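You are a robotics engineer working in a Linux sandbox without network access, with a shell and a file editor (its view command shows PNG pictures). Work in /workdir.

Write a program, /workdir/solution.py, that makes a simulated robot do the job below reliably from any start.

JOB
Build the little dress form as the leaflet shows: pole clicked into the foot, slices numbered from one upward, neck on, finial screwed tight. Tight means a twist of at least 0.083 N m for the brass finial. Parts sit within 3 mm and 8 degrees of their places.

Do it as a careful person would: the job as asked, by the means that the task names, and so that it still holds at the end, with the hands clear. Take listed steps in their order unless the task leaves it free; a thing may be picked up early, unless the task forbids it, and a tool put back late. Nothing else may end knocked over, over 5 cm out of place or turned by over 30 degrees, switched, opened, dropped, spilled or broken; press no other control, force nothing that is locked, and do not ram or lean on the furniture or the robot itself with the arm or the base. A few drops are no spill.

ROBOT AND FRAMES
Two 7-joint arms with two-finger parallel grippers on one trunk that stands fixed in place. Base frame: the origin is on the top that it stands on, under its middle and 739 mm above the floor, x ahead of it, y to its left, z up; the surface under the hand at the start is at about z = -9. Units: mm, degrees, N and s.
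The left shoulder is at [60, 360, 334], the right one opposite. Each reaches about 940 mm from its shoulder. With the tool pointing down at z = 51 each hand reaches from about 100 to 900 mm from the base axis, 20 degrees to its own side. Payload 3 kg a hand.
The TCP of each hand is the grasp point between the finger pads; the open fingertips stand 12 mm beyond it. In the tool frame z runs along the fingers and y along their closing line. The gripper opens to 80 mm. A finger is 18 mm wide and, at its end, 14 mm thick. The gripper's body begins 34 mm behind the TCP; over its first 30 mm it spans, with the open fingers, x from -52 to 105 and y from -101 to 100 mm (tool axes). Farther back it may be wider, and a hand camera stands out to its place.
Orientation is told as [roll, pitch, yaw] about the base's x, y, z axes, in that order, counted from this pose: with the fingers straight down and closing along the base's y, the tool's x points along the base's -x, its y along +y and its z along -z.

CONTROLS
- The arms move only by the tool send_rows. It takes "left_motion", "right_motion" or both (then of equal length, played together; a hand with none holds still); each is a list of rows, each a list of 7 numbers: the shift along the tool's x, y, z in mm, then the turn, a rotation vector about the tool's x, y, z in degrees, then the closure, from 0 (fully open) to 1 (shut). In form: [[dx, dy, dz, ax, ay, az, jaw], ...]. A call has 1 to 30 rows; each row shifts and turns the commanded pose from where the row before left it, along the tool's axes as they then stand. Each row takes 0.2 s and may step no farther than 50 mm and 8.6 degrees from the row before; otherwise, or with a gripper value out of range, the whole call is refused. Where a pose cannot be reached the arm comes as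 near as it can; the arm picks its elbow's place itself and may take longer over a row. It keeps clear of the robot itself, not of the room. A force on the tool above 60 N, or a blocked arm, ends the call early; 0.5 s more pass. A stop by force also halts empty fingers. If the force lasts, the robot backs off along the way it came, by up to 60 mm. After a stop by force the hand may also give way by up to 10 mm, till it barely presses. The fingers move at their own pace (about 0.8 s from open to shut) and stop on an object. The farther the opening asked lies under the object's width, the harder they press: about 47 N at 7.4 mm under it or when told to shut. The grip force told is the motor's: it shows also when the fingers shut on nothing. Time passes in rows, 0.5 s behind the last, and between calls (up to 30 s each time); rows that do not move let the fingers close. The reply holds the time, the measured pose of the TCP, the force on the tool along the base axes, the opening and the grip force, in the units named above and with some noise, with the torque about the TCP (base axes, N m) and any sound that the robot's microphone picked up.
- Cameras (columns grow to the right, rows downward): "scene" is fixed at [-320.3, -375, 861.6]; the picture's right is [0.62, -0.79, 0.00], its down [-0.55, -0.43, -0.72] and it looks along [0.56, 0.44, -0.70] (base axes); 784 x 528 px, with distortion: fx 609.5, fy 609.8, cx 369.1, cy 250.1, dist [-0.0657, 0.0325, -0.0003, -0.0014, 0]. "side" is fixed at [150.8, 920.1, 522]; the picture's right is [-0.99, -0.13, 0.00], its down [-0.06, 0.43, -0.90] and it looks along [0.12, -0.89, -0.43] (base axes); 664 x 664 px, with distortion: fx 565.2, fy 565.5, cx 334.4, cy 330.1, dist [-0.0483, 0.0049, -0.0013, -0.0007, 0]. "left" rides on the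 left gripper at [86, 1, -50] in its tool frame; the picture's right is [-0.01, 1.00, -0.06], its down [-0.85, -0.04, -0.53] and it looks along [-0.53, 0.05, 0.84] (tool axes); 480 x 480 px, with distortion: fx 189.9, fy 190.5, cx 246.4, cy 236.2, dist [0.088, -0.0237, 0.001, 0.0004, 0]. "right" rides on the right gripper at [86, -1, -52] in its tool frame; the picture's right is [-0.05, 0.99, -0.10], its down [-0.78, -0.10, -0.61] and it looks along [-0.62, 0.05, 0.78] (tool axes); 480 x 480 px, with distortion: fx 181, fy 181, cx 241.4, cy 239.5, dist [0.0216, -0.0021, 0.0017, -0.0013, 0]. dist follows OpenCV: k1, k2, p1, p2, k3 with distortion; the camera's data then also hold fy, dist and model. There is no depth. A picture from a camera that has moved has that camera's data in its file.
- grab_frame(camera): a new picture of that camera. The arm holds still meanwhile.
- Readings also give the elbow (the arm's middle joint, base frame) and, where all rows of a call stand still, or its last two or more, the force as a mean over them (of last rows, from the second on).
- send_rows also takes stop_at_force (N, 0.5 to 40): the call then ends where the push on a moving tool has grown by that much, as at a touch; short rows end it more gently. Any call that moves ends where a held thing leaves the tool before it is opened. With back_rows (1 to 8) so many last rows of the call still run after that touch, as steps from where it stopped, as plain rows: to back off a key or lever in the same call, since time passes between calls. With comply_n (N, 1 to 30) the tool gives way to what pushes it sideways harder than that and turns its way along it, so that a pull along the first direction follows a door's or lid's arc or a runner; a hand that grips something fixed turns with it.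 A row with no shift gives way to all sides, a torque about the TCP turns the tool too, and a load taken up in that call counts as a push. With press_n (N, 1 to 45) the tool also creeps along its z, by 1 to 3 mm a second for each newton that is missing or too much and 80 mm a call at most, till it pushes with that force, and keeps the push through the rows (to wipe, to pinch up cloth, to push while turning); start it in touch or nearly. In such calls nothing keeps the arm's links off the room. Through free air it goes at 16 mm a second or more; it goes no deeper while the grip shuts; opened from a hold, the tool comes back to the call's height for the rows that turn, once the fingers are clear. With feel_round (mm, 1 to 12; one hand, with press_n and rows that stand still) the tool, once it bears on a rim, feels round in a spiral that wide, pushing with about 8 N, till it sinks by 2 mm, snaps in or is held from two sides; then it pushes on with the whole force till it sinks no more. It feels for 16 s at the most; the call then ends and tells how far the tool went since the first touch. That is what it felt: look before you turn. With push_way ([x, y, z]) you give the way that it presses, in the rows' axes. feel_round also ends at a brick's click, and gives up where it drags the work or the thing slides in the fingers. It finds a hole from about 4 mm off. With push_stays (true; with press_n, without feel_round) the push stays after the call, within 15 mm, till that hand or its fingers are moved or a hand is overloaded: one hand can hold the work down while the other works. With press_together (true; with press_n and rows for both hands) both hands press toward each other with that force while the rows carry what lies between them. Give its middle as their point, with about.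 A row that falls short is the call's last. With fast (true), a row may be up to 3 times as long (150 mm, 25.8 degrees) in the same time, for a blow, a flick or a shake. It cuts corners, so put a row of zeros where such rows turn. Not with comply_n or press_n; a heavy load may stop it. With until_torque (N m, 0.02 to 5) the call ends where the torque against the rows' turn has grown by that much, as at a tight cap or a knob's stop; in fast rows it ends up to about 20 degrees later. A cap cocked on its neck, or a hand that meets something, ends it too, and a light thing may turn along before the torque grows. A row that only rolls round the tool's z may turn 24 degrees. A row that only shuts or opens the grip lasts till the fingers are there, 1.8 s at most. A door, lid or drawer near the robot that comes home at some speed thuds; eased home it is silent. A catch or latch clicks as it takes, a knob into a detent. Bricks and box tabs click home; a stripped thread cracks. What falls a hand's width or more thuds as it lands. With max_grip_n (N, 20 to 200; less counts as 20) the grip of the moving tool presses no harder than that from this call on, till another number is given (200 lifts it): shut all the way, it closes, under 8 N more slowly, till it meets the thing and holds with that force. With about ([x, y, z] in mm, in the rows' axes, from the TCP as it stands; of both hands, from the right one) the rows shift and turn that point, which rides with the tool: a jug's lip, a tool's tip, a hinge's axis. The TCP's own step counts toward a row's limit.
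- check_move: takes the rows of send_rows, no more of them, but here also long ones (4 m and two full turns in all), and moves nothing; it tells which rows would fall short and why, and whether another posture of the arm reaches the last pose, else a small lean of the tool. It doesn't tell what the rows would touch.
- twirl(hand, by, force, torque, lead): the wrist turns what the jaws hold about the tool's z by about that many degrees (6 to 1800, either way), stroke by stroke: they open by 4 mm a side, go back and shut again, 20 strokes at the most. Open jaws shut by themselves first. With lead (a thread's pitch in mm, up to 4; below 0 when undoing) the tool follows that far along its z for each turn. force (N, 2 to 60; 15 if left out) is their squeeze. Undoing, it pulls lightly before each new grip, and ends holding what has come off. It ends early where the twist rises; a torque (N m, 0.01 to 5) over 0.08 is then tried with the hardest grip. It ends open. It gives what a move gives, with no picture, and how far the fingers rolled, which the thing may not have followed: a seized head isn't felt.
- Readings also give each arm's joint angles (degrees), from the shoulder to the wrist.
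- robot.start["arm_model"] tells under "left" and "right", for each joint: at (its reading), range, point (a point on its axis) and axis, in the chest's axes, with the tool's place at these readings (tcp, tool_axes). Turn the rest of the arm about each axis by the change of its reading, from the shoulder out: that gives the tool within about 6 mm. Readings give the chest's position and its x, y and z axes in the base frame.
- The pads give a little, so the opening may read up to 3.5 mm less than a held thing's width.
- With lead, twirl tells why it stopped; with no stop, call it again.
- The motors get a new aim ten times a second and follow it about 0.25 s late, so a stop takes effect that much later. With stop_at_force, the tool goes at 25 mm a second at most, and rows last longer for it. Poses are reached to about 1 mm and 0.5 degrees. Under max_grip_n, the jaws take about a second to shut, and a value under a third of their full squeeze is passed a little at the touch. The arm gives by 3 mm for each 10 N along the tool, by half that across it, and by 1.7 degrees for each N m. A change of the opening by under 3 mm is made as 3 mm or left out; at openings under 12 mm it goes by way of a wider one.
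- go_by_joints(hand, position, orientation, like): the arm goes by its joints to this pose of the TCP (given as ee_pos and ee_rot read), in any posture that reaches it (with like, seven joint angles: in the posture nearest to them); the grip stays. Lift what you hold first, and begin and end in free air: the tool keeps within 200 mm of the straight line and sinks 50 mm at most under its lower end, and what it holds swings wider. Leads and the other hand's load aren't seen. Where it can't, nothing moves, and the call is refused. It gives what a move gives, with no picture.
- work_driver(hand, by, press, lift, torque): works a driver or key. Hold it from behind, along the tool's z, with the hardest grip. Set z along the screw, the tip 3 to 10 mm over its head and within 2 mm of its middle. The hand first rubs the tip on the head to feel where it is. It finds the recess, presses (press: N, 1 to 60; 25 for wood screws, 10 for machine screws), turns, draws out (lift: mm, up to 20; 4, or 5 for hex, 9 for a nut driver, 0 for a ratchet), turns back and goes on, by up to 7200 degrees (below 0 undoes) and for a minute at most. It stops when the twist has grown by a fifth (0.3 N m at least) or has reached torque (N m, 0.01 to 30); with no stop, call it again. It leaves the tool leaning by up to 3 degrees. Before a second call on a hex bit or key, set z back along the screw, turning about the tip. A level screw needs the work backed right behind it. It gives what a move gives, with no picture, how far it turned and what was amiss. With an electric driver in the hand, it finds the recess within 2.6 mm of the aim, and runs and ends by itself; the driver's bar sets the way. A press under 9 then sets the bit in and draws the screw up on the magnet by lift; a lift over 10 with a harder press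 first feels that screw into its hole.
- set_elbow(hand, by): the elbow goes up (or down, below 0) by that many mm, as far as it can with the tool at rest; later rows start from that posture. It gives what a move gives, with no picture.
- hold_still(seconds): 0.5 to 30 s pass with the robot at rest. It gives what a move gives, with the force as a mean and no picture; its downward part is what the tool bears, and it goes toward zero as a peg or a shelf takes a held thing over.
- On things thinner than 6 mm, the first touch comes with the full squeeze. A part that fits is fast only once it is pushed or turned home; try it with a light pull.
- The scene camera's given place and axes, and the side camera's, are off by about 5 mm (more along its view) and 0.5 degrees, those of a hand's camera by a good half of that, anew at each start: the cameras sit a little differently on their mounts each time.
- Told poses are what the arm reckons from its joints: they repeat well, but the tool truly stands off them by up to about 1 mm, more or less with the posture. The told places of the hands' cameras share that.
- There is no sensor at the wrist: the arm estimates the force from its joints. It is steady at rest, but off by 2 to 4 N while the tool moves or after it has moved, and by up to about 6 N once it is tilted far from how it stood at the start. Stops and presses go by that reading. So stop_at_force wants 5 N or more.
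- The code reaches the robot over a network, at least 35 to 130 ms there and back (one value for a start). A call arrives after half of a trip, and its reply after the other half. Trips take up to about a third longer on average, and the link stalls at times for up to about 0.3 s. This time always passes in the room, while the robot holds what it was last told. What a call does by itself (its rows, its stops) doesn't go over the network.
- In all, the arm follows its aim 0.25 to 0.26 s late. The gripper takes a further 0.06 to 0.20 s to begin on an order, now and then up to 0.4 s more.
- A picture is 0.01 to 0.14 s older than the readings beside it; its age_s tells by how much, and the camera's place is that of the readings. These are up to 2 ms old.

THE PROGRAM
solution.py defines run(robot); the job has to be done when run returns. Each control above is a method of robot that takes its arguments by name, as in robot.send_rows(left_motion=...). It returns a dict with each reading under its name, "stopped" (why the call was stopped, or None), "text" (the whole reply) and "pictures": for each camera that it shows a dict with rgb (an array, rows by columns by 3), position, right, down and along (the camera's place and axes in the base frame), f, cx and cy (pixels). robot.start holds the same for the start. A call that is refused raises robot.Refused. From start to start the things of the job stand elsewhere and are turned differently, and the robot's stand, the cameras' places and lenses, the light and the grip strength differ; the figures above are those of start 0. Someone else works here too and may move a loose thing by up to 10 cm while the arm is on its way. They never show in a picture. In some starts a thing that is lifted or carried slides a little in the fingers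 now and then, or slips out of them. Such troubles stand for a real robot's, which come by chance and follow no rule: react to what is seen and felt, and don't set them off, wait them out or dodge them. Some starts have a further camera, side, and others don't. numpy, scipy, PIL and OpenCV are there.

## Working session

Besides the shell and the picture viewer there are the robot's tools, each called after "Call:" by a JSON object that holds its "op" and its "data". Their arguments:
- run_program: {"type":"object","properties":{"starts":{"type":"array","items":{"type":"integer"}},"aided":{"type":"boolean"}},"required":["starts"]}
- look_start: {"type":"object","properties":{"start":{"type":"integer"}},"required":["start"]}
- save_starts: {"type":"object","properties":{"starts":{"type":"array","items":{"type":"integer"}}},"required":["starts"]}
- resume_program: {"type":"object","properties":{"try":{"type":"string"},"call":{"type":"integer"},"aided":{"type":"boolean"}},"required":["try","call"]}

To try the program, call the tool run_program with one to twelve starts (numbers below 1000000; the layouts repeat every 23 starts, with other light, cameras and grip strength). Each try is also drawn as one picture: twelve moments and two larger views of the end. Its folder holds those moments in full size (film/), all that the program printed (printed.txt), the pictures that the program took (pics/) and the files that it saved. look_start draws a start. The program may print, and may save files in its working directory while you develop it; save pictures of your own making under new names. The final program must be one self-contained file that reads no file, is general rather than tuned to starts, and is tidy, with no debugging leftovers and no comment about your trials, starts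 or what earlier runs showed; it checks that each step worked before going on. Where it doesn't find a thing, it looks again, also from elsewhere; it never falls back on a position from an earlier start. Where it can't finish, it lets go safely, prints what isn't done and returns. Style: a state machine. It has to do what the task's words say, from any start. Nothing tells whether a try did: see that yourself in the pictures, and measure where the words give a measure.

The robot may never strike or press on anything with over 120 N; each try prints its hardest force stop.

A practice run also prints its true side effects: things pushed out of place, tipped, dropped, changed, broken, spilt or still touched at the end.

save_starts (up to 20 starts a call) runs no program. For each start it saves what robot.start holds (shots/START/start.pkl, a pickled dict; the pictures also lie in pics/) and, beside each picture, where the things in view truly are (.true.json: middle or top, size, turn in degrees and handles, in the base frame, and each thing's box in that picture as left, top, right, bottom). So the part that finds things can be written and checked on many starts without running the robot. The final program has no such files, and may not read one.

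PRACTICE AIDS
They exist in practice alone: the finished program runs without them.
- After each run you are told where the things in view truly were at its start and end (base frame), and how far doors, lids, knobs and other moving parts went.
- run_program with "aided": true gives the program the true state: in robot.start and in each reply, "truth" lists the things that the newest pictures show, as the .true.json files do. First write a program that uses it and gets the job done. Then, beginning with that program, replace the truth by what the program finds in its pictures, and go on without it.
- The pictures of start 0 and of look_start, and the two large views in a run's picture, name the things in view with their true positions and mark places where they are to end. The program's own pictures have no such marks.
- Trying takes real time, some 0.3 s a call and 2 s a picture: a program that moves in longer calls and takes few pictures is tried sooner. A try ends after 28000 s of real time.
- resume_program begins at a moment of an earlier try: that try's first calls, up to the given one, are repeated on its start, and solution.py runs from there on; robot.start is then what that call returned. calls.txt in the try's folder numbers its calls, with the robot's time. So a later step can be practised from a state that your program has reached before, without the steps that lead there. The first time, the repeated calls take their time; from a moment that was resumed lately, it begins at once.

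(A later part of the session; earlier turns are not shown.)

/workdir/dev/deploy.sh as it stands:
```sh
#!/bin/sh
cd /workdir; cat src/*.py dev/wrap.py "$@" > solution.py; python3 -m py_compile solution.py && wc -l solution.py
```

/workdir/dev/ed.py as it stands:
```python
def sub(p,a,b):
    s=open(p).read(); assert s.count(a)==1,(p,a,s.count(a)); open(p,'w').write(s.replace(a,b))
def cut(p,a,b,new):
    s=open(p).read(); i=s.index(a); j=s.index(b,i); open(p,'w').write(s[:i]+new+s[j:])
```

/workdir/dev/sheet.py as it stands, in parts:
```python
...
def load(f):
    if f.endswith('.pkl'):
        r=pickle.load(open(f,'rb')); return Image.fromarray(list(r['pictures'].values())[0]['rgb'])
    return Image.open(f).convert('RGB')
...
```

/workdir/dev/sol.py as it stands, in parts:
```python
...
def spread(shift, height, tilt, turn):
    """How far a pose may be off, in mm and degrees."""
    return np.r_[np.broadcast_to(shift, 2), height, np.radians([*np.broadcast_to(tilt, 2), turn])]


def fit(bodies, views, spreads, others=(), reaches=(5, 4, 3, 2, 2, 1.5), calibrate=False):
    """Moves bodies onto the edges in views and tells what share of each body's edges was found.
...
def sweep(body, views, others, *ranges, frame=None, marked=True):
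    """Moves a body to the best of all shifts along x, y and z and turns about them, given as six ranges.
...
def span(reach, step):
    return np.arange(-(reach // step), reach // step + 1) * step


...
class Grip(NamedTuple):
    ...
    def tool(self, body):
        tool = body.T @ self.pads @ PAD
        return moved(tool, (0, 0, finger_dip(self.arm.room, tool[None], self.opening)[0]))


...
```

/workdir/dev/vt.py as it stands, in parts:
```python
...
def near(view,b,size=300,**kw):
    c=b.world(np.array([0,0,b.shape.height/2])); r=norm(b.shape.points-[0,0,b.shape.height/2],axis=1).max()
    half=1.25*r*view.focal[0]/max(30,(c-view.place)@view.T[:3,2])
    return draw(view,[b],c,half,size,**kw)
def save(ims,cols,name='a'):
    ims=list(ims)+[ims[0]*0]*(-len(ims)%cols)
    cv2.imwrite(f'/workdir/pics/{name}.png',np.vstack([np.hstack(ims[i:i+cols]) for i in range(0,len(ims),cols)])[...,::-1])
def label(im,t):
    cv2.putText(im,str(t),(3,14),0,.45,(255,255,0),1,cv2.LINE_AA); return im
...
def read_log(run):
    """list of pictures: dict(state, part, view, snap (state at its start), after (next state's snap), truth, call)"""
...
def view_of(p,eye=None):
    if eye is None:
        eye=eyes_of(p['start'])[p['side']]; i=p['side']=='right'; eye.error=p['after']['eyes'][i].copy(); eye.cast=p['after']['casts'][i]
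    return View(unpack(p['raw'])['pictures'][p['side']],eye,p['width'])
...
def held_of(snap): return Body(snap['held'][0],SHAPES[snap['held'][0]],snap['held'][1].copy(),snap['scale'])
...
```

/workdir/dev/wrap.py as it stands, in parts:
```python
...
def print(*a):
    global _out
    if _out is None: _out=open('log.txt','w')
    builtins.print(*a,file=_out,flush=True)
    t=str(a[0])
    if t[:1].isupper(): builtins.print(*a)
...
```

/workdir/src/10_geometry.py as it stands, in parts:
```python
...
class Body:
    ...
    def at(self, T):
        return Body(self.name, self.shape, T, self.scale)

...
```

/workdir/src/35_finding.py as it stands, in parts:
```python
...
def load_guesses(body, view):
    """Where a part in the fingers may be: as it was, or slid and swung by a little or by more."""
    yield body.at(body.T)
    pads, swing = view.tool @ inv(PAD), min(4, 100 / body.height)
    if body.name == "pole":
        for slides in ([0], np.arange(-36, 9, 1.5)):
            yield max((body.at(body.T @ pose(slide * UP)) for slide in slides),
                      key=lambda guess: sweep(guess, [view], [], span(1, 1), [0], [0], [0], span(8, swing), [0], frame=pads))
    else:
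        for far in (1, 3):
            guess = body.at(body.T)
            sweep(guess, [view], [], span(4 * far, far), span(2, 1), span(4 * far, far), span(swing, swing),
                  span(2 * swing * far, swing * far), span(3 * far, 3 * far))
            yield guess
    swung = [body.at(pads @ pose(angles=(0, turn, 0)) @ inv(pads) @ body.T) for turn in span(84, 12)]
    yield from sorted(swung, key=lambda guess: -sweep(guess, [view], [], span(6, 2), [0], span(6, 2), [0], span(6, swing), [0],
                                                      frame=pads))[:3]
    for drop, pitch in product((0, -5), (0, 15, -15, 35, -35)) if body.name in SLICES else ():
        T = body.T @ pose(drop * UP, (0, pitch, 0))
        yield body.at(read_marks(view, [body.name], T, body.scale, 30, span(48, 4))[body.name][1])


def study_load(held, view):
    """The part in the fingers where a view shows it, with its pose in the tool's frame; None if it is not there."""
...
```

```bash
cd /workdir && cat src/20_shapes.py | sed -n 1,90p && ./py <<'E'
ims=[]
for run in ('059_start1062','059_start1067'):
    for p in read_log(run):
        if p['part']=='neck' and (p['state']=='line_up' or p['state']=='fetch' and p['k']==1) and p['after']['held']:
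            v=view_of(p); h=held_of(p['after']); b=h.at(v.tool@h.T)
            ims+= [label(near(v,b,240),f"{run[-4:]} {p['call']} {hs(h)[5]}"),near(v,b,240,dots=False)]
save(ims,6)
E
```

```text
# ---------------------------------------------------------------- shapes, in mm at the nominal size

# The outlines of the printed digits in tenths of a millimetre, each with the ink on its left.
DIGITS = {
    1: "-10,65 -40,44 -41,32 -38,29 -14,44 -10,42 -9,-41 -14,-46 -40,-48 -42,-61 -39,-65 43,-65 46,-60 44,-47 19,-46 "
       "16,-42 14,63",
    2: "-28,63 -40,51 -45,38 -44,33 -22,31 -11,45 3,48 14,42 16,28 9,14 -35,-28 -46,-46 -46,-62 -37,-65 44,-63 "
       "46,-49 42,-43 -8,-43 -13,-39 -11,-34 24,-5 38,13 44,32 38,54 30,62 13,69 -5,70",
    3: "-15,66 -28,61 -36,54 -44,35 -23,32 -15,44 -5,49 4,49 14,43 18,31 16,20 6,13 -12,10 -14,-5 15,-14 20,-21 "
       "20,-35 14,-44 2,-48 -14,-45 -25,-29 -44,-30 -47,-33 -39,-52 -26,-62 -11,-66 13,-66 35,-56 45,-40 46,-25 "
       "42,-14 33,-5 18,1 38,17 42,28 42,39 36,53 22,64 6,67",
    4: "8,69 1,63 -49,-15 -50,-34 -45,-38 8,-38 11,-43 11,-62 33,-64 36,-60 36,-40 52,-35 53,-21 51,-18 39,-18 "
       "35,-14 35,65 31,69; 9,38 10,-15 7,-18 -25,-17 -24,-10",
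    5: "-37,68 -40,63 -44,-3 -23,-5 -8,2 7,2 18,-9 20,-25 16,-36 6,-44 -11,-43 -25,-29 -45,-31 -47,-35 -45,-42 "
       "-37,-54 -20,-63 4,-65 22,-61 36,-51 44,-37 47,-21 45,-3 37,11 23,21 1,24 -17,18 -17,44 -13,50 37,50 38,66 "
       "36,68",
    6: "-5,68 -25,61 -39,44 -46,14 -46,-18 -40,-41 -29,-56 -12,-65 10,-66 27,-60 41,-45 46,-25 43,-6 36,8 19,18 0,20 "
       "-20,11 -19,28 -12,42 -4,48 9,46 19,36 37,38 41,42 36,53 26,62 13,67; -2,1 12,-2 20,-18 16,-39 11,-44 2,-46 "
       "-6,-45 -13,-40 -19,-25 -17,-8",
    7: "39,65 -42,65 -46,62 -46,49 -43,45 14,45 17,42 -19,-23 -26,-53 -24,-65 -7,-65 -2,-62 9,-13 41,45",
    8: "-22,66 -37,56 -45,40 -43,22 -28,3 -39,-4 -46,-16 -47,-39 -38,-55 -22,-63 -11,-66 21,-64 35,-55 44,-40 46,-27 "
       "43,-14 37,-4 26,5 40,21 42,43 35,56 21,65 -1,68; -11,-6 5,-5 16,-12 19,-32 12,-45 -6,-48 -18,-40 -21,-22 "
       "-18,-13; -6,50 8,49 16,37 14,21 4,14 -11,16 -18,25 -17,42",
}
# The form's half width and half depth where the slices meet, from the bottom up.
SEAMS = [(40.2, 25.4), (42.9, 27.1), (39.5, 25.4), (31.8, 21.5), (29.3, 20.2), (34.5, 24.3), (39.3, 27.0), (42.3, 23.4),
         (28.2, 15.8)]
BULGES = {2: [(41.7, 26.8, 7.3)], 6: [(36.9, 26.0, 7.3)], 8: [(42.8, 21.1, 5.8), (38.4, 18.2, 10.9)]}
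SLICES = range(1, 9)
SLICE_HEIGHT = 14.55
HOLE = (8.9, 6.1)
BOARD = np.array([136.0, 328.0, 6.0])  # half depth, half length, thickness
HOLDER_ON_BOARD = np.array([89.0, -103.2, 0.0])


def slice_shape(number):
    """Odd slices are pale with dark ink, even ones dark with white ink. Each bears its underlined number twice."""
    rings = [(*SEAMS[number - 1], 0), *BULGES.get(number, []), (*SEAMS[number], SLICE_HEIGHT)]
    digit = [np.array([[*map(int, point.split(",")), 0] for point in loop.split()]) / 10 + [0, 1.5, 0]
             for loop in DIGITS[number].split(";")]
    ink = [loop + [17.4, 0, SLICE_HEIGHT] for loop in [*digit, oblong(4.3, 0.95, 0) - [0, 8.1, 0]]]
    pale = number % 2
    marks = [(loop * [side, side, 1], -1 if pale else 1) for loop in ink for side in (1, -1)]
    return Shape([Solid(*[oval(*ring, 2.4) for ring in rings])], [(oblong(*HOLE, SLICE_HEIGHT), -pale), *marks],
                 oblong(*HOLE, 0))


SHAPES = {number: slice_shape(number) for number in SLICES}
INK = {number: Shape([], SHAPES[number].marks[1:]) for number in SLICES}
SHAPES["neck"] = Shape([Solid(disc(15.5, 0.2), disc(14.0, 16.6))], [(oblong(*HOLE, 16.6), -1)], oblong(*HOLE, 0.2))
SHAPES["finial"] = Shape([Solid(disc(13.2, 0.2), disc(13.2, 10.3), disc(5.5, 13.9)),
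                          Solid(disc(5.5, 13.9), disc(7.7, 19.9), disc(7.4, 21.8), disc(1.8, 27.9))],
                         underside=disc(2.8, 0.2, 16))
SHAPES["foot"] = Shape([Solid(disc(51.2, 0.9), disc(51.2, 10.3), disc(17.9, 19.2)), Solid(disc(18.7, 33.4), disc(18.3, 54.2))],
                       [(oblong(8.7, 5.9, 54.2), -1)])
SHAPES["pole"] = Shape([Solid(oblong(8.36, 5.5, 0), oblong(8.36, 5.5, 155.9), oblong(6.55, 3.7, 157.7)),
                        Solid(disc(2.55, 157.7, 16), disc(2.55, 167.2, 16))])
SHAPES["stud"] = Shape([Solid(disc(2.55, 160.5, 16), disc(2.55, 167.2, 16))])
SHAPES["holder"] = Shape([Solid(oblong(20.6, 17.7, 0), oblong(20.6, 17.7, 22.9))])
SHAPES["sheet"] = Shape([Solid(corners([0], [-210, 210], [3]), corners([150.5], [-210, 210], [263.7]), [[151, 0, 260]])])
SHAPES["leaflet"] = Shape([Solid(SHAPES["sheet"].points, corners([193], [-210, 210], [0]))])  # with the prop behind it
SHAPES["board"] = Shape([Solid(oblong(*BOARD[:2], -BOARD[2]), oblong(*BOARD[:2], 0))])

ORDER = ("pole", *SLICES, "neck", "finial")
SOCKET, SHOULDER, TIP = 54.2, 191.5, 201.0  # heights in the finished form
SEATS = {"pole": 33.8, **{name: SOCKET + 14.9 * k for k, name in enumerate(ORDER[1:-1])}, "finial": SHOULDER}
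SHAPES["tip"] = Shape([Solid(solid.points.clip(min=[-9, -9, 115]) + SEATS["pole"] * UP) for solid in SHAPES["pole"].solids])


@cache
def form_shape(count):
    """The foot with so many parts in their places."""
    levels = [("foot", 0)] + [(name, SEATS[name]) for name in ORDER[:count]]
    top, height = levels[-1]
    return Shape([Solid(solid.points + [0, 0, z]) for name, z in levels for solid in SHAPES[name].solids],
                 [(loop + [0, 0, height], shade) for loop, shade in SHAPES[top].marks[bool(count):]])


def hand_bodies(tool, opening):
    """The fingers and the palm, somewhat large, as they stand in the way of the hand's own camera."""
    return [Body("hand", FINGER, tool @ pose(angles=(0, 0, turn)) @ pose((0, opening / 2, 0))) for turn in (0, 180)] + [
        Body("hand", PALM, tool)]


FINGER = Shape([Solid(corners([-9.5, 9.5], [0, 15], [12.5, -7])),
                Solid(corners([-9.5, 9.5], [5, 16], [-5]), corners([-11, 11], [3, 28], [-36]))])
PAD = pose((0, 0, -6))  # the TCP, seen from the middle of the part of the pads that is used
PALM = Shape([Solid(corners([-21, 21], [-103, 103], [-33]), corners([-33, 33], [-103, 103], [-90]))])
```

View /workdir/pics/a.png

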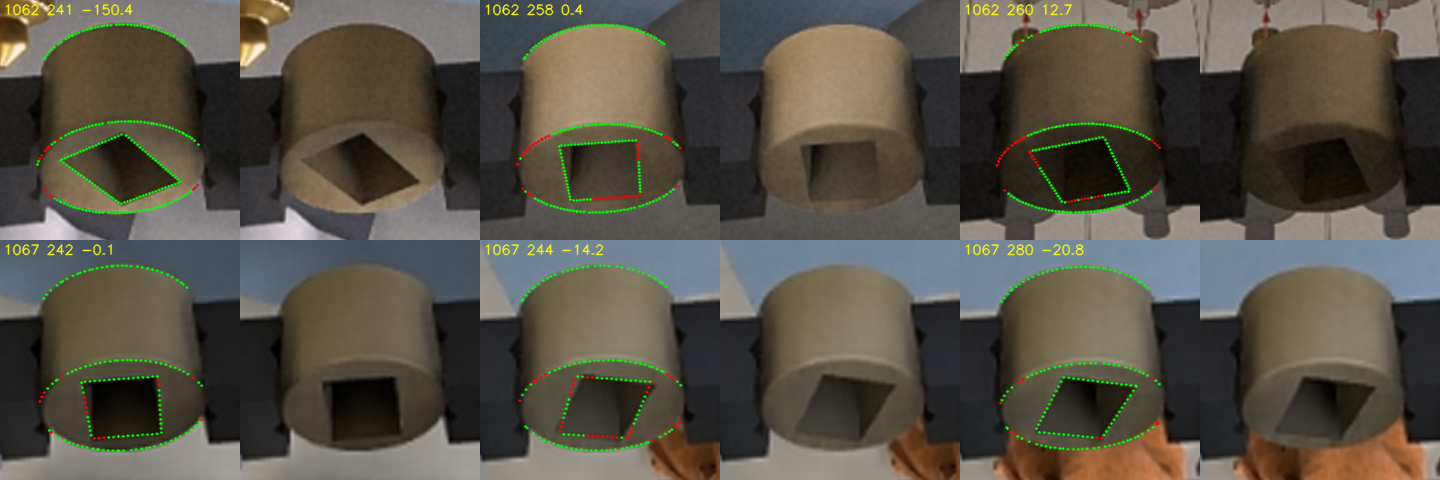

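```bash
cd /workdir && cat > dev/neckyaw.py <<'E'
import glob, os, sys
from multiprocessing import Pool
def one(run):
    out=[]
    for p in read_log(run):
        if p['part']=='neck' and p['state']=='line_up' and p['snap']['held']:
            v=view_of(p); h=held_of(p['snap']); n=study_load(h,v)
            if n is None: out.append((run[-4:],p['call'],None)); continue
            sh=fit([n.at(v.tool@n.T)],[v],[spread(.01,.01,.01,.01)],reaches=(1.5,))[0]
            out.append((run[-4:],p['call'],hs(h)[5],hs(n),round(sh,2)))
    return out
runs=[os.path.basename(os.path.dirname(f)) for f in sorted(glob.glob('/workdir/runs/0[45]*/log.pkl'))]
with Pool(2) as p: R=sum(p.map(one,runs),[])
pickle.dump(R,open(f'/workdir/dev/{sys.argv[1]}.pkl','wb'))
E
./py old < dev/neckyaw.py
python3 - <<'E'
exec(open('/workdir/dev/ed.py').read())
sub('src/35_finding.py','''    """Where a part in the fingers may be: as it was, or slid and swung by a little or by more."""
    yield body.at(body.T)
''','''    """Where a part in the fingers may be: as it was, or slid and swung by a little or by more. The neck may have rolled."""
    guess = body.at(body.T)
    if body.name == "neck":
        sweep(guess, [view], [], span(3, 1), span(2, 1), [0], [0], [0], span(39, 3))
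    yield guess
''')
E
./py new < dev/neckyaw.py
python3 - <<'E'
import pickle, numpy as np
a,b=[pickle.load(open(f'/workdir/dev/{n}.pkl','rb')) for n in('old','new')]
print(len(a))
for x,y in zip(a,b):
    if x[2] is None or y[2] is None or np.abs((x[3]-y[3]+180)%360-180).max()>.7: print(*x,'->',*y[3:])
E
```

```text
53
1034 294 -180.0 [ -1.4  -0.  -12.2   1.   -0.9 178.3] 0.77 -> [ -1.4  -0.  -12.2   0.9  -0.9 179.2] 0.77
1043 279 0.1 [ -1.1   0.7 -12.5  -0.7   1.2  -1.4] 0.7 -> [ -1.1   0.6 -12.5  -0.6   1.2  -0.6] 0.7
1067 244 -0.1 [ -2.7   0.5 -12.3   0.1   1.5 -14.2] 0.79 -> [ -2.7   0.4 -12.3  -0.5   1.3 -21. ] 0.9
```

```bash
cd /workdir && dev/deploy.sh
```

```text
2064 solution.py
```

Call:
{"op": "run_program", "data": {"starts": [1072,1073,1074,1075,1076,1077,1078,1079,1080,1081,1082,1093]}}

```text
start 1072: the program ran to its end; ended at 1426 s after 824 calls; force stops 0; side effects: none; picture: runs/061_start1072/film.png
truly, at the start (base frame, mm): iron foot middle [357.0, 131.0, 33.0], turned -100.0 degrees; number one slice middle [368.0, 24.0, 13.0], turned -18.0 degrees; number two slice middle [242.0, 251.0, 13.0], turned -130.0 degrees; number three slice middle [227.0, 91.0, 13.0], turned 35.0 degrees; number four slice middle [493.0, 450.0, 13.0], turned -113.0 degrees; number five slice middle [453.0, 242.0, 13.0], turned -166.0 degrees; number six slice middle [297.0, -136.0, 13.0], turned -100.0 degrees; number seven slice middle [377.0, 251.0, 13.0], turned 83.0 degrees; number eight slice middle [461.0, -114.0, 13.0], turned 161.0 degrees; wooden neck middle [456.0, 375.0, 14.0], turned 29.0 degrees; flat pole middle [446.0, 19.0, 95.0], turned 87.0 degrees; brass finial middle [266.0, 409.0, 20.0], turned 8.0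 degrees; leaflet middle [624.0, 117.0, 132.0], turned -93.0 degrees; blue work board middle [359.0, 129.0, 14.0], turned -93.0 degrees; orange t-shirt middle [351.0, 651.0, 30.0], its own corners (two of the hem, then the upper outer ends) [[363.0, 616.0, 6.0], [367.0, 643.0, 1.0], [439.0, 704.0, 1.0], [248.0, 628.0, 1.0]], the middle of its top edge [335.0, 695.0, 1.0], 21% lying open
truly, at the end (base frame, mm): iron foot middle [357.0, 132.0, 33.0], turned -101.0 degrees; number one slice middle [357.0, 132.0, 69.0], turned -101.0 degrees; number two slice middle [357.0, 132.0, 84.0], turned -100.0 degrees; number three slice middle [357.0, 132.0, 99.0], turned 79.0 degrees; number four slice middle [357.0, 132.0, 114.0], turned 81.0 degrees; number five slice middle [357.0, 132.0, 130.0], turned -99.0 degrees; number six slice middle [357.0, 132.0, 145.0], turned -100.0 degrees; number seven slice middle [357.0, 132.0, 160.0], turned 80.0 degrees; number eight slice middle [357.0, 132.0, 176.0], turned 81.0 degrees; wooden neck middle [357.0, 132.0, 192.0], turned 81.0 degrees; flat pole middle [357.0, 132.0, 125.0], turned -100.0 degrees; brass finial middle [332.0, 401.0, 20.0], turned -54.0 degrees
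LOWER: the pole did not go onto the form
LOWER: the pole did not go onto the form
LOWER: the pole did not go onto the form
LOWER: the pole did not go onto the form
LOWER: the pole did not go onto the form
FETCH: the pole is not in the fingers as it should be
Not done: the finial

start 1073: the program ran to its end; ended at 597 s after 375 calls; force stops 0; side effects: none; picture: runs/061_start1073/film.png
truly, at the start (base frame, mm): iron foot middle [354.0, -55.0, 24.0], turned -75.0 degrees; number one slice middle [356.0, -398.0, 2.0], turned -96.0 degrees; number two slice middle [368.0, 94.0, 4.0], turned 142.0 degrees; number three slice middle [252.0, 103.0, 4.0], turned -177.0 degrees; number four slice middle [325.0, 291.0, 4.0], turned 125.0 degrees; number five slice middle [474.0, -54.0, 4.0], turned 52.0 degrees; number six slice middle [248.0, -155.0, 4.0], turned 134.0 degrees; number seven slice middle [389.0, -157.0, 4.0], turned -1.0 degrees; number eight slice middle [496.0, -328.0, 4.0], turned -81.0 degrees; wooden neck middle [242.0, 257.0, 5.0], turned 116.0 degrees; flat pole middle [466.0, -138.0, 86.0], turned 95.0 degrees; brass finial middle [440.0, 295.0, 11.0], turned -153.0 degrees; leaflet middle [630.0, -18.0, 123.0], turned -86.0 degrees; blue work board middle [366.0, -39.0, 5.0], turned -86.0 degrees
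truly, at the end (base frame, mm): iron foot middle [354.0, -53.0, 24.0], turned -81.0 degrees; number one slice middle [354.0, -53.0, 60.0], turned 102.0 degrees; number two slice middle [354.0, -53.0, 75.0], turned 98.0 degrees; number three slice middle [354.0, -54.0, 91.0], turned 97.0 degrees; number four slice middle [354.0, -54.0, 106.0], turned 97.0 degrees; number five slice middle [354.0, -53.0, 121.0], turned 98.0 degrees; number six slice middle [354.0, -54.0, 137.0], turned 99.0 degrees; number seven slice middle [354.0, -53.0, 152.0], turned -80.0 degrees; number eight slice middle [354.0, -53.0, 168.0], turned -81.0 degrees; wooden neck middle [354.0, -53.0, 184.0], turned 98.0 degrees; flat pole middle [354.0, -53.0, 117.0], turned -81.0 degrees; brass finial middle [354.0, -53.0, 209.0], turned -128.0 degrees
The finial has taken a twist of at least 0.29 N m.
The dress form is built.

start 1074: the program ran to its end; ended at 748 s after 484 calls; force stops 0; side effects: none; picture: runs/061_start1074/film.png
truly, at the start (base frame, mm): iron foot middle [319.0, -83.0, 26.0], turned -97.0 degrees; number one slice middle [409.0, -375.0, 7.0], turned -40.0 degrees; number two slice middle [263.0, 154.0, 7.0], turned -37.0 degrees; number three slice middle [438.0, -12.0, 7.0], turned 113.0 degrees; number four slice middle [228.0, 221.0, 7.0], turned 18.0 degrees; number five slice middle [436.0, 121.0, 7.0], turned -78.0 degrees; number six slice middle [207.0, -144.0, 7.0], turned 48.0 degrees; number seven slice middle [314.0, -207.0, 7.0], turned 106.0 degrees; number eight slice middle [291.0, -425.0, 5.0], turned 48.0 degrees; wooden neck middle [479.0, 162.0, 8.0], turned 50.0 degrees; flat pole middle [389.0, -197.0, 86.0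], turned 82.0 degrees; brass finial middle [389.0, 266.0, 8.0], turned 177.0 degrees; leaflet middle [589.0, -78.0, 126.0], turned -96.0 degrees; blue work board middle [316.0, -83.0, 8.0], turned -98.0 degrees; orange t-shirt middle [354.0, 449.0, 24.0], its own corners (two of the hem, then the upper outer ends) [[364.0, 414.0, 0.0], [370.0, 440.0, -5.0], [445.0, 498.0, -5.0], [250.0, 432.0, -5.0]], the middle of its top edge [341.0, 495.0, -5.0], 21% lying open
truly, at the end (base frame, mm): iron foot middle [318.0, -83.0, 26.0], turned -98.0 degrees; number one slice middle [318.0, -82.0, 61.0], turned 83.0 degrees; number two slice middle [318.0, -82.0, 75.0], turned 79.0 degrees; number three slice middle [318.0, -82.0, 90.0], turned -100.0 degrees; number four slice middle [318.0, -82.0, 105.0], turned -99.0 degrees; number five slice middle [318.0, -82.0, 120.0], turned -99.0 degrees; number six slice middle [318.0, -82.0, 135.0], turned 81.0 degrees; number seven slice middle [318.0, -83.0, 150.0], turned -98.0 degrees; number eight slice middle [318.0, -83.0, 164.0], turned 82.0 degrees; wooden neck middle [318.0, -83.0, 180.0], turned 82.0 degrees; flat pole middle [318.0, -83.0, 116.0], turned 81.0 degrees; brass finial middle [318.0, -83.0, 204.0], turned -83.0 degrees
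FETCH: slice 3 is not where it was
The finial has taken a twist of at least 0.25 N m.
The dress form is built.

start 1075: the program ran to its end; ended at 687 s after 460 calls; force stops 0; side effects: none; picture: runs/061_start1075/film.png
truly, at the start (base frame, mm): iron foot middle [326.0, -11.0, 26.0], turned -72.0 degrees; number one slice middle [274.0, 137.0, 6.0], turned 65.0 degrees; number two slice middle [222.0, 318.0, 4.0], turned -175.0 degrees; number three slice middle [202.0, -54.0, 6.0], turned 64.0 degrees; number four slice middle [194.0, 210.0, 6.0], turned -132.0 degrees; number five slice middle [424.0, -58.0, 6.0], turned -166.0 degrees; number six slice middle [260.0, -207.0, 6.0], turned 17.0 degrees; number seven slice middle [411.0, 153.0, 6.0], turned 33.0 degrees; number eight slice middle [401.0, -250.0, 6.0], turned 159.0 degrees; wooden neck middle [430.0, 284.0, 7.0], turned -71.0 degrees; flat pole middle [422.0, -119.0, 86.0], turned 92.0 degrees; brass finial middle [176.0, 135.0, 11.0], turned -49.0 degrees; leaflet middle [593.0, -18.0, 125.0], turned -88.0 degrees
truly, at the end (base frame, mm): iron foot middle [327.0, -11.0, 26.0], turned -72.0 degrees; number one slice middle [326.0, -11.0, 61.0], turned -72.0 degrees; number two slice middle [326.0, -11.0, 76.0], turned 108.0 degrees; number three slice middle [327.0, -11.0, 91.0], turned -72.0 degrees; number four slice middle [326.0, -11.0, 106.0], turned 108.0 degrees; number five slice middle [326.0, -12.0, 121.0], turned -72.0 degrees; number six slice middle [326.0, -12.0, 136.0], turned 108.0 degrees; number seven slice middle [327.0, -11.0, 151.0], turned -72.0 degrees; number eight slice middle [327.0, -11.0, 166.0], turned 109.0 degrees; wooden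 neck middle [326.0, -11.0, 182.0], turned -74.0 degrees; flat pole middle [327.0, -11.0, 117.0], turned 108.0 degrees; brass finial middle [327.0, -11.0, 206.0], turned 113.0 degrees
LOWER: slice 6 did not go onto the form
The finial has taken a twist of at least 0.28 N m.
The dress form is built.

start 1076: the program ran to its end; ended at 718 s after 417 calls; force stops 0; side effects: none; picture: runs/061_start1076/film.png
truly, at the start (base frame, mm): iron foot middle [331.0, 14.0, 31.0], turned -114.0 degrees; number one slice middle [284.0, -158.0, 10.0], turned -104.0 degrees; number two slice middle [257.0, 183.0, 10.0], turned 86.0 degrees; number three slice middle [104.0, -51.0, 4.0], turned -142.0 degrees; number four slice middle [507.0, 298.0, 10.0], turned 65.0 degrees; number five slice middle [432.0, -34.0, 10.0], turned 3.0 degrees; number six slice middle [439.0, 70.0, 10.0], turned 109.0 degrees; number seven slice middle [203.0, -320.0, 10.0], turned -89.0 degrees; number eight slice middle [371.0, -257.0, 10.0], turned -55.0 degrees; wooden neck middle [390.0, 321.0, 11.0], turned 98.0 degrees; flat pole middle [397.0, -125.0, 94.0], turned 76.0 degrees; brass finial middle [306.0, 331.0, 17.0], turned 9.0 degrees; leaflet middle [595.0, -76.0, 129.0], turned -105.0 degrees; blue work board middle [332.0, 3.0, 11.0], turned -104.0 degrees; orange t-shirt middle [426.0, 516.0, 27.0], its own corners (two of the hem, then the upper outer ends) [[430.0, 480.0, 3.0], [440.0, 505.0, -3.0], [522.0, 552.0, -3.0], [320.0, 513.0, -3.0]], the middle of its top edge [418.0, 563.0, -2.0], 21% lying open
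truly, at the end (base frame, mm): iron foot middle [332.0, 14.0, 31.0], turned -115.0 degrees; number one slice middle [332.0, 15.0, 67.0], turned 65.0 degrees; number two slice middle [332.0, 15.0, 83.0], turned 66.0 degrees; number three slice middle [332.0, 15.0, 99.0], turned -115.0 degrees; number four slice middle [332.0, 15.0, 114.0], turned -114.0 degrees; number five slice middle [332.0, 14.0, 130.0], turned 67.0 degrees; number six slice middle [332.0, 14.0, 146.0], turned 65.0 degrees; number seven slice middle [332.0, 14.0, 161.0], turned -112.0 degrees; number eight slice middle [332.0, 14.0, 177.0], turned -113.0 degrees; wooden neck middle [332.0, 14.0, 194.0], turned -114.0 degrees; flat pole middle [332.0, 14.0, 126.0], turned 66.0 degrees; brass finial middle [332.0, 14.0, 219.0], turned 20.0 degrees
INSPECT: slice 3 is not to be seen in its place
The finial has taken a twist of at least 0.20 N m.
The dress form is built.

start 1077: the program ran to its end; ended at 595 s after 369 calls; force stops 0; side effects: none; picture: runs/061_start1077/film.png
truly, at the start (base frame, mm): iron foot middle [298.0, -140.0, 31.0], turned -113.0 degrees; number one slice middle [431.0, -440.0, 10.0], turned -10.0 degrees; number two slice middle [358.0, 3.0, 10.0], turned 115.0 degrees; number three slice middle [137.0, -158.0, 5.0], turned 89.0 degrees; number four slice middle [450.0, -61.0, 10.0], turned 11.0 degrees; number five slice middle [220.0, 98.0, 10.0], turned -72.0 degrees; number six slice middle [207.0, -40.0, 10.0], turned -25.0 degrees; number seven slice middle [356.0, -344.0, 10.0], turned 76.0 degrees; number eight slice middle [272.0, -494.0, 10.0], turned 177.0 degrees; wooden neck middle [259.0, 140.0, 11.0], turned 29.0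 degrees; flat pole middle [415.0, -270.0, 94.0], turned 86.0 degrees; brass finial middle [386.0, 181.0, 17.0], turned 45.0 degrees; leaflet middle [594.0, -174.0, 129.0], turned -94.0 degrees; blue work board middle [330.0, -155.0, 12.0], turned -94.0 degrees
truly, at the end (base frame, mm): iron foot middle [299.0, -140.0, 31.0], turned -121.0 degrees; number one slice middle [299.0, -140.0, 68.0], turned -120.0 degrees; number two slice middle [299.0, -140.0, 83.0], turned 59.0 degrees; number three slice middle [299.0, -140.0, 99.0], turned -120.0 degrees; number four slice middle [299.0, -140.0, 115.0], turned -120.0 degrees; number five slice middle [298.0, -140.0, 130.0], turned 60.0 degrees; number six slice middle [298.0, -140.0, 146.0], turned -122.0 degrees; number seven slice middle [298.0, -141.0, 162.0], turned 59.0 degrees; number eight slice middle [298.0, -140.0, 178.0], turned 59.0 degrees; wooden neck middle [299.0, -140.0, 194.0], turned 60.0 degrees; flat pole middle [299.0, -140.0, 126.0], turned 59.0 degrees; brass finial middle [299.0, -140.0, 220.0], turned 144.0 degrees; leaflet middle [594.0, -174.0, 129.0], turned -94.0 degrees; orange t-shirt middle [335.0, 367.0, 27.0], its own corners (two of the hem, then the upper outer ends) [[346.0, 332.0, 3.0], [351.0, 359.0, -2.0], [424.0, 418.0, -2.0], [232.0, 346.0, -2.0]], the middle of its top edge [320.0, 412.0, -2.0], 21% lying open
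The finial has taken a twist of at least 0.16 N m.
The dress form is built.

start 1078: the program ran to its end; ended at 698 s after 451 calls; force stops 0; side effects: none; picture: runs/061_start1078/film.png
truly, at the start (base frame, mm): iron foot middle [387.0, 41.0, 28.0], turned -42.0 degrees; number one slice middle [246.0, -117.0, 9.0], turned -137.0 degrees; number two slice middle [483.0, 352.0, 7.0], turned 75.0 degrees; number three slice middle [105.0, 4.0, 3.0], turned 65.0 degrees; number four slice middle [344.0, 361.0, 8.0], turned 29.0 degrees; number five slice middle [331.0, -133.0, 9.0], turned -138.0 degrees; number six slice middle [460.0, 163.0, 9.0], turned -137.0 degrees; number seven slice middle [355.0, 161.0, 9.0], turned 90.0 degrees; number eight slice middle [231.0, -220.0, 9.0], turned 175.0 degrees; wooden neck middle [290.0, 156.0, 10.0], turned 120.0 degrees; flat pole middle [418.0, -92.0, 89.0], turned 82.0 degrees; brass finial middle [406.0, 293.0, 15.0], turned 173.0 degrees; orange t-shirt middle [386.0, 544.0, 26.0], its own corners (two of the hem, then the upper outer ends) [[395.0, 508.0, 2.0], [402.0, 535.0, -3.0], [478.0, 589.0, -4.0], [282.0, 531.0, -3.0]], the middle of its top edge [374.0, 590.0, -3.0], 21% lying open; leaflet middle [619.0, 56.0, 128.0], turned -100.0 degrees
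truly, at the end (base frame, mm): iron foot middle [388.0, 41.0, 28.0], turned -63.0 degrees; number one slice middle [387.0, 41.0, 63.0], turned 118.0 degrees; number two slice middle [388.0, 41.0, 78.0], turned -61.0 degrees; number three slice middle [387.0, 41.0, 93.0], turned -63.0 degrees; number four slice middle [387.0, 41.0, 108.0], turned -63.0 degrees; number five slice middle [388.0, 41.0, 124.0], turned -61.0 degrees; number six slice middle [388.0, 40.0, 139.0], turned 117.0 degrees; number seven slice middle [387.0, 40.0, 154.0], turned -62.0 degrees; number eight slice middle [387.0, 40.0, 169.0], turned 118.0 degrees; wooden neck middle [388.0, 40.0, 185.0], turned 118.0 degrees; flat pole middle [388.0, 41.0, 119.0], turned 117.0 degrees; brass finial middle [388.0, 41.0, 209.0], turned 97.0 degrees
FETCH: the fingers missed slice 5
FETCH: slice 7 did not come up
The finial has taken a twist of at least 0.21 N m.
The dress form is built.

start 1079: the program ran to its end; ended at 670 s after 407 calls; force stops 0; side effects: none; picture: runs/061_start1079/film.png
truly, at the start (base frame, mm): iron foot middle [371.0, -68.0, 26.0], turned 104.0 degrees; number one slice middle [334.0, 67.0, 6.0], turned 55.0 degrees; number two slice middle [307.0, -381.0, 6.0], turned -5.0 degrees; number three slice middle [197.0, -57.0, 5.0], turned 55.0 degrees; number four slice middle [271.0, 243.0, 6.0], turned -95.0 degrees; number five slice middle [450.0, 61.0, 6.0], turned -16.0 degrees; number six slice middle [370.0, -219.0, 6.0], turned 64.0 degrees; number seven slice middle [245.0, 91.0, 6.0], turned -84.0 degrees; number eight slice middle [503.0, -396.0, 6.0], turned -173.0 degrees; wooden neck middle [225.0, 175.0, 7.0], turned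 -157.0 degrees; flat pole middle [447.0, -177.0, 90.0], turned 91.0 degrees; brass finial middle [394.0, 246.0, 12.0], turned -33.0 degrees; leaflet middle [622.0, -44.0, 124.0], turned -85.0 degrees; blue work board middle [348.0, -73.0, 7.0], turned -87.0 degrees
truly, at the end (base frame, mm): iron foot middle [371.0, -68.0, 26.0], turned 103.0 degrees; number one slice middle [371.0, -68.0, 63.0], turned -75.0 degrees; number two slice middle [371.0, -68.0, 79.0], turned -75.0 degrees; number three slice middle [372.0, -68.0, 95.0], turned 103.0 degrees; number four slice middle [371.0, -68.0, 110.0], turned 103.0 degrees; number five slice middle [371.0, -68.0, 126.0], turned -78.0 degrees; number six slice middle [371.0, -68.0, 142.0], turned 103.0 degrees; number seven slice middle [371.0, -68.0, 158.0], turned -77.0 degrees; number eight slice middle [371.0, -68.0, 174.0], turned -77.0 degrees; wooden neck middle [371.0, -68.0, 191.0], turned 103.0 degrees; flat pole middle [371.0, -68.0, 122.0], turned -77.0 degrees; brass finial middle [371.0, -68.0, 216.0], turned -30.0 degrees
FETCH: slice 8 did not come up
FETCH: the finial did not come up
The finial has taken a twist of at least 0.17 N m.
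The dress form is built.

start 1080: the program ran to its end; ended at 647 s after 386 calls; force stops 0; side effects: none; picture: runs/061_start1080/film.png
truly, at the start (base frame, mm): iron foot middle [375.0, -2.0, 33.0], turned -86.0 degrees; number one slice middle [454.0, 357.0, 12.0], turned 122.0 degrees; number two slice middle [399.0, 137.0, 13.0], turned -116.0 degrees; number three slice middle [223.0, -100.0, 11.0], turned 100.0 degrees; number four slice middle [454.0, 84.0, 13.0], turned -149.0 degrees; number five slice middle [261.0, 314.0, 13.0], turned -98.0 degrees; number six slice middle [389.0, -318.0, 13.0], turned -179.0 degrees; number seven slice middle [351.0, -165.0, 13.0], turned -86.0 degrees; number eight slice middle [477.0, -262.0, 13.0], turned 33.0 degrees; wooden neck middle [376.0, 326.0, 14.0], turned -150.0 degrees; flat pole middle [465.0, -93.0, 95.0], turned 91.0 degrees; brass finial middle [338.0, 293.0, 20.0], turned -156.0 degrees; leaflet middle [641.0, 81.0, 132.0], turned -91.0 degrees; blue work board middle [371.0, 10.0, 14.0], turned -89.0 degrees
truly, at the end (base frame, mm): iron foot middle [376.0, -1.0, 33.0], turned -95.0 degrees; number one slice middle [375.0, -2.0, 69.0], turned 85.0 degrees; number two slice middle [375.0, -1.0, 84.0], turned -95.0 degrees; number three slice middle [375.0, -1.0, 99.0], turned -94.0 degrees; number four slice middle [375.0, -1.0, 114.0], turned -95.0 degrees; number five slice middle [375.0, -1.0, 130.0], turned 85.0 degrees; number six slice middle [376.0, -1.0, 145.0], turned 83.0 degrees; number seven slice middle [376.0, -1.0, 160.0], turned -96.0 degrees; number eight slice middle [375.0, -1.0, 176.0], turned -95.0 degrees; wooden neck middle [376.0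, -1.0, 192.0], turned -95.0 degrees; flat pole middle [376.0, -1.0, 126.0], turned 85.0 degrees; brass finial middle [376.0, -1.0, 217.0], turned -11.0 degrees
The finial has taken a twist of at least 0.20 N m.
The dress form is built.

start 1081: the program ran to its end; ended at 684 s after 445 calls; force stops 0; side effects: none; picture: runs/061_start1081/film.png
truly, at the start (base frame, mm): iron foot middle [291.0, -13.0, 24.0], turned -95.0 degrees; number one slice middle [263.0, -360.0, 2.0], turned 82.0 degrees; number two slice middle [271.0, -119.0, 5.0], turned -117.0 degrees; number three slice middle [126.0, 56.0, -1.0], turned 97.0 degrees; number four slice middle [334.0, 298.0, 5.0], turned -1.0 degrees; number five slice middle [387.0, 18.0, 5.0], turned -6.0 degrees; number six slice middle [376.0, 141.0, 5.0], turned 178.0 degrees; number seven slice middle [219.0, 293.0, 5.0], turned -166.0 degrees; number eight slice middle [153.0, -220.0, 5.0], turned 77.0 degrees; wooden neck middle [485.0, 309.0, 3.0], turned -7.0 degrees; flat pole middle [359.0, -116.0, 84.0], turned 79.0 degrees; brass finial middle [440.0, 288.0, 11.0], turned -16.0 degrees; leaflet middle [557.0, -69.0, 124.0], turned -102.0 degrees; orange t-shirt middle [359.0, 520.0, 22.0], its own corners (two of the hem, then the upper outer ends) [[366.0, 484.0, -2.0], [374.0, 510.0, -7.0], [453.0, 560.0, -8.0], [254.0, 512.0, -7.0]], the middle of its top edge [349.0, 566.0, -7.0], 21% lying open; red tape gun middle [331.0, 729.0, 20.0], turned 13.0 degrees; blue work board middle [292.0, 2.0, 6.0], turned -101.0 degrees
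truly, at the end (base frame, mm): iron foot middle [292.0, -13.0, 24.0], turned -96.0 degrees; number one slice middle [292.0, -13.0, 59.0], turned 83.0 degrees; number two slice middle [292.0, -13.0, 74.0], turned -97.0 degrees; number three slice middle [292.0, -13.0, 89.0], turned 83.0 degrees; number four slice middle [292.0, -13.0, 103.0], turned -97.0 degrees; number five slice middle [292.0, -13.0, 118.0], turned 84.0 degrees; number six slice middle [292.0, -13.0, 133.0], turned 86.0 degrees; number seven slice middle [292.0, -13.0, 148.0], turned 83.0 degrees; number eight slice middle [292.0, -12.0, 163.0], turned 82.0 degrees; wooden neck middle [291.0, -13.0, 179.0], turned 83.0 degrees; flat pole middle [292.0, -13.0, 114.0], turned 83.0 degrees; brass finial middle [292.0, -13.0, 203.0], turned 89.0 degrees
LOWER: the neck did not go onto the form
The finial has taken a twist of at least 0.36 N m.
The dress form is built.

start 1082: the program ran to its end; ended at 921 s after 545 calls; force stops 0; side effects: none; picture: runs/061_start1082/film.png
truly, at the start (base frame, mm): iron foot middle [322.0, -90.0, 33.0], turned 19.0 degrees; number one slice middle [373.0, -372.0, 12.0], turned 34.0 degrees; number two slice middle [281.0, 117.0, 12.0], turned -58.0 degrees; number three slice middle [202.0, -127.0, 10.0], turned -173.0 degrees; number four slice middle [504.0, 198.0, 11.0], turned -157.0 degrees; number five slice middle [451.0, -1.0, 12.0], turned -89.0 degrees; number six slice middle [377.0, -226.0, 12.0], turned -91.0 degrees; number seven slice middle [419.0, 97.0, 12.0], turned -74.0 degrees; number eight slice middle [486.0, -329.0, 12.0], turned 93.0 degrees; wooden neck middle [422.0, 211.0, 13.0], turned 35.0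 degrees; flat pole middle [464.0, -181.0, 97.0], turned -87.0 degrees; brass finial middle [206.0, 213.0, 19.0], turned 128.0 degrees; leaflet middle [627.0, -161.0, 131.0], turned -87.0 degrees; blue work board middle [364.0, -78.0, 14.0], turned -87.0 degrees
truly, at the end (base frame, mm): iron foot middle [322.0, -89.0, 33.0], turned 19.0 degrees; number one slice middle [322.0, -89.0, 70.0], turned 19.0 degrees; number two slice middle [322.0, -88.0, 85.0], turned -161.0 degrees; number three slice middle [322.0, -89.0, 101.0], turned -161.0 degrees; number four slice middle [322.0, -88.0, 117.0], turned -161.0 degrees; number five slice middle [322.0, -89.0, 133.0], turned -164.0 degrees; number six slice middle [322.0, -89.0, 148.0], turned 19.0 degrees; number seven slice middle [322.0, -88.0, 164.0], turned -162.0 degrees; number eight slice middle [322.0, -88.0, 180.0], turned -162.0 degrees; wooden neck middle [322.0, -88.0, 197.0], turned 18.0 degrees; flat pole middle [322.0, -89.0, 128.0], turned 18.0 degrees; brass finial middle [322.0, -89.0, 223.0], turned -122.0 degrees; leaflet middle [627.0, -161.0, 131.0], turned -87.0 degrees
LINE_UP: the right arm was stopped on its way: stopped (right hand): the held thing left the tool; the commanded pose is now the measured one
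INSPECT: the neck is not to be seen in its place
SURVEY: the leaflet is not in sight
The finial has taken a twist of at least 0.19 N m.
The dress form is built.

start 1093: the program ran to its end; ended at 564 s after 382 calls; force stops 0; side effects: none; picture: runs/061_start1093/film.png
truly, at the start (base frame, mm): iron foot middle [304.0, -76.0, 25.0], turned -106.0 degrees; number one slice middle [334.0, 72.0, 4.0], turned -162.0 degrees; number two slice middle [230.0, 216.0, 4.0], turned 135.0 degrees; number three slice middle [197.0, -84.0, 4.0], turned 46.0 degrees; number four slice middle [413.0, 166.0, 4.0], turned -101.0 degrees; number five slice middle [440.0, -33.0, 4.0], turned 28.0 degrees; number six slice middle [261.0, -222.0, 4.0], turned 152.0 degrees; number seven slice middle [204.0, -383.0, 4.0], turned -139.0 degrees; number eight slice middle [410.0, -393.0, 4.0], turned 133.0 degrees; wooden neck middle [364.0, 248.0, 5.0], turned 55.0 degrees; flat pole middle [400.0, -184.0, 87.0], turned 84.0 degrees; brass finial middle [195.0, 59.0, 11.0], turned 4.0 degrees; leaflet middle [590.0, -78.0, 123.0], turned -99.0 degrees; orange t-shirt middle [354.0, 446.0, 21.0], its own corners (two of the hem, then the upper outer ends) [[363.0, 411.0, -3.0], [370.0, 437.0, -8.0], [446.0, 493.0, -8.0], [250.0, 431.0, -8.0]], the middle of its top edge [342.0, 492.0, -8.0], 21% lying open; blue work board middle [320.0, -68.0, 6.0], turned -96.0 degrees
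truly, at the end (base frame, mm): iron foot middle [303.0, -77.0, 25.0], turned -106.0 degrees; number one slice middle [303.0, -77.0, 60.0], turned -107.0 degrees; number two slice middle [303.0, -77.0, 76.0], turned 73.0 degrees; number three slice middle [303.0, -77.0, 91.0], turned -106.0 degrees; number four slice middle [303.0, -77.0, 107.0], turned -107.0 degrees; number five slice middle [303.0, -77.0, 122.0], turned 74.0 degrees; number six slice middle [303.0, -77.0, 137.0], turned -105.0 degrees; number seven slice middle [303.0, -77.0, 153.0], turned -105.0 degrees; number eight slice middle [303.0, -77.0, 168.0], turned -106.0 degrees; wooden neck middle [303.0, -77.0, 185.0], turned 76.0 degrees; flat pole middle [303.0, -77.0, 118.0], turned 74.0 degrees; brass finial middle [303.0, -77.0, 210.0], turned -87.0 degrees
The finial has taken a twist of at least 0.24 N m.
The dress form is built.
```

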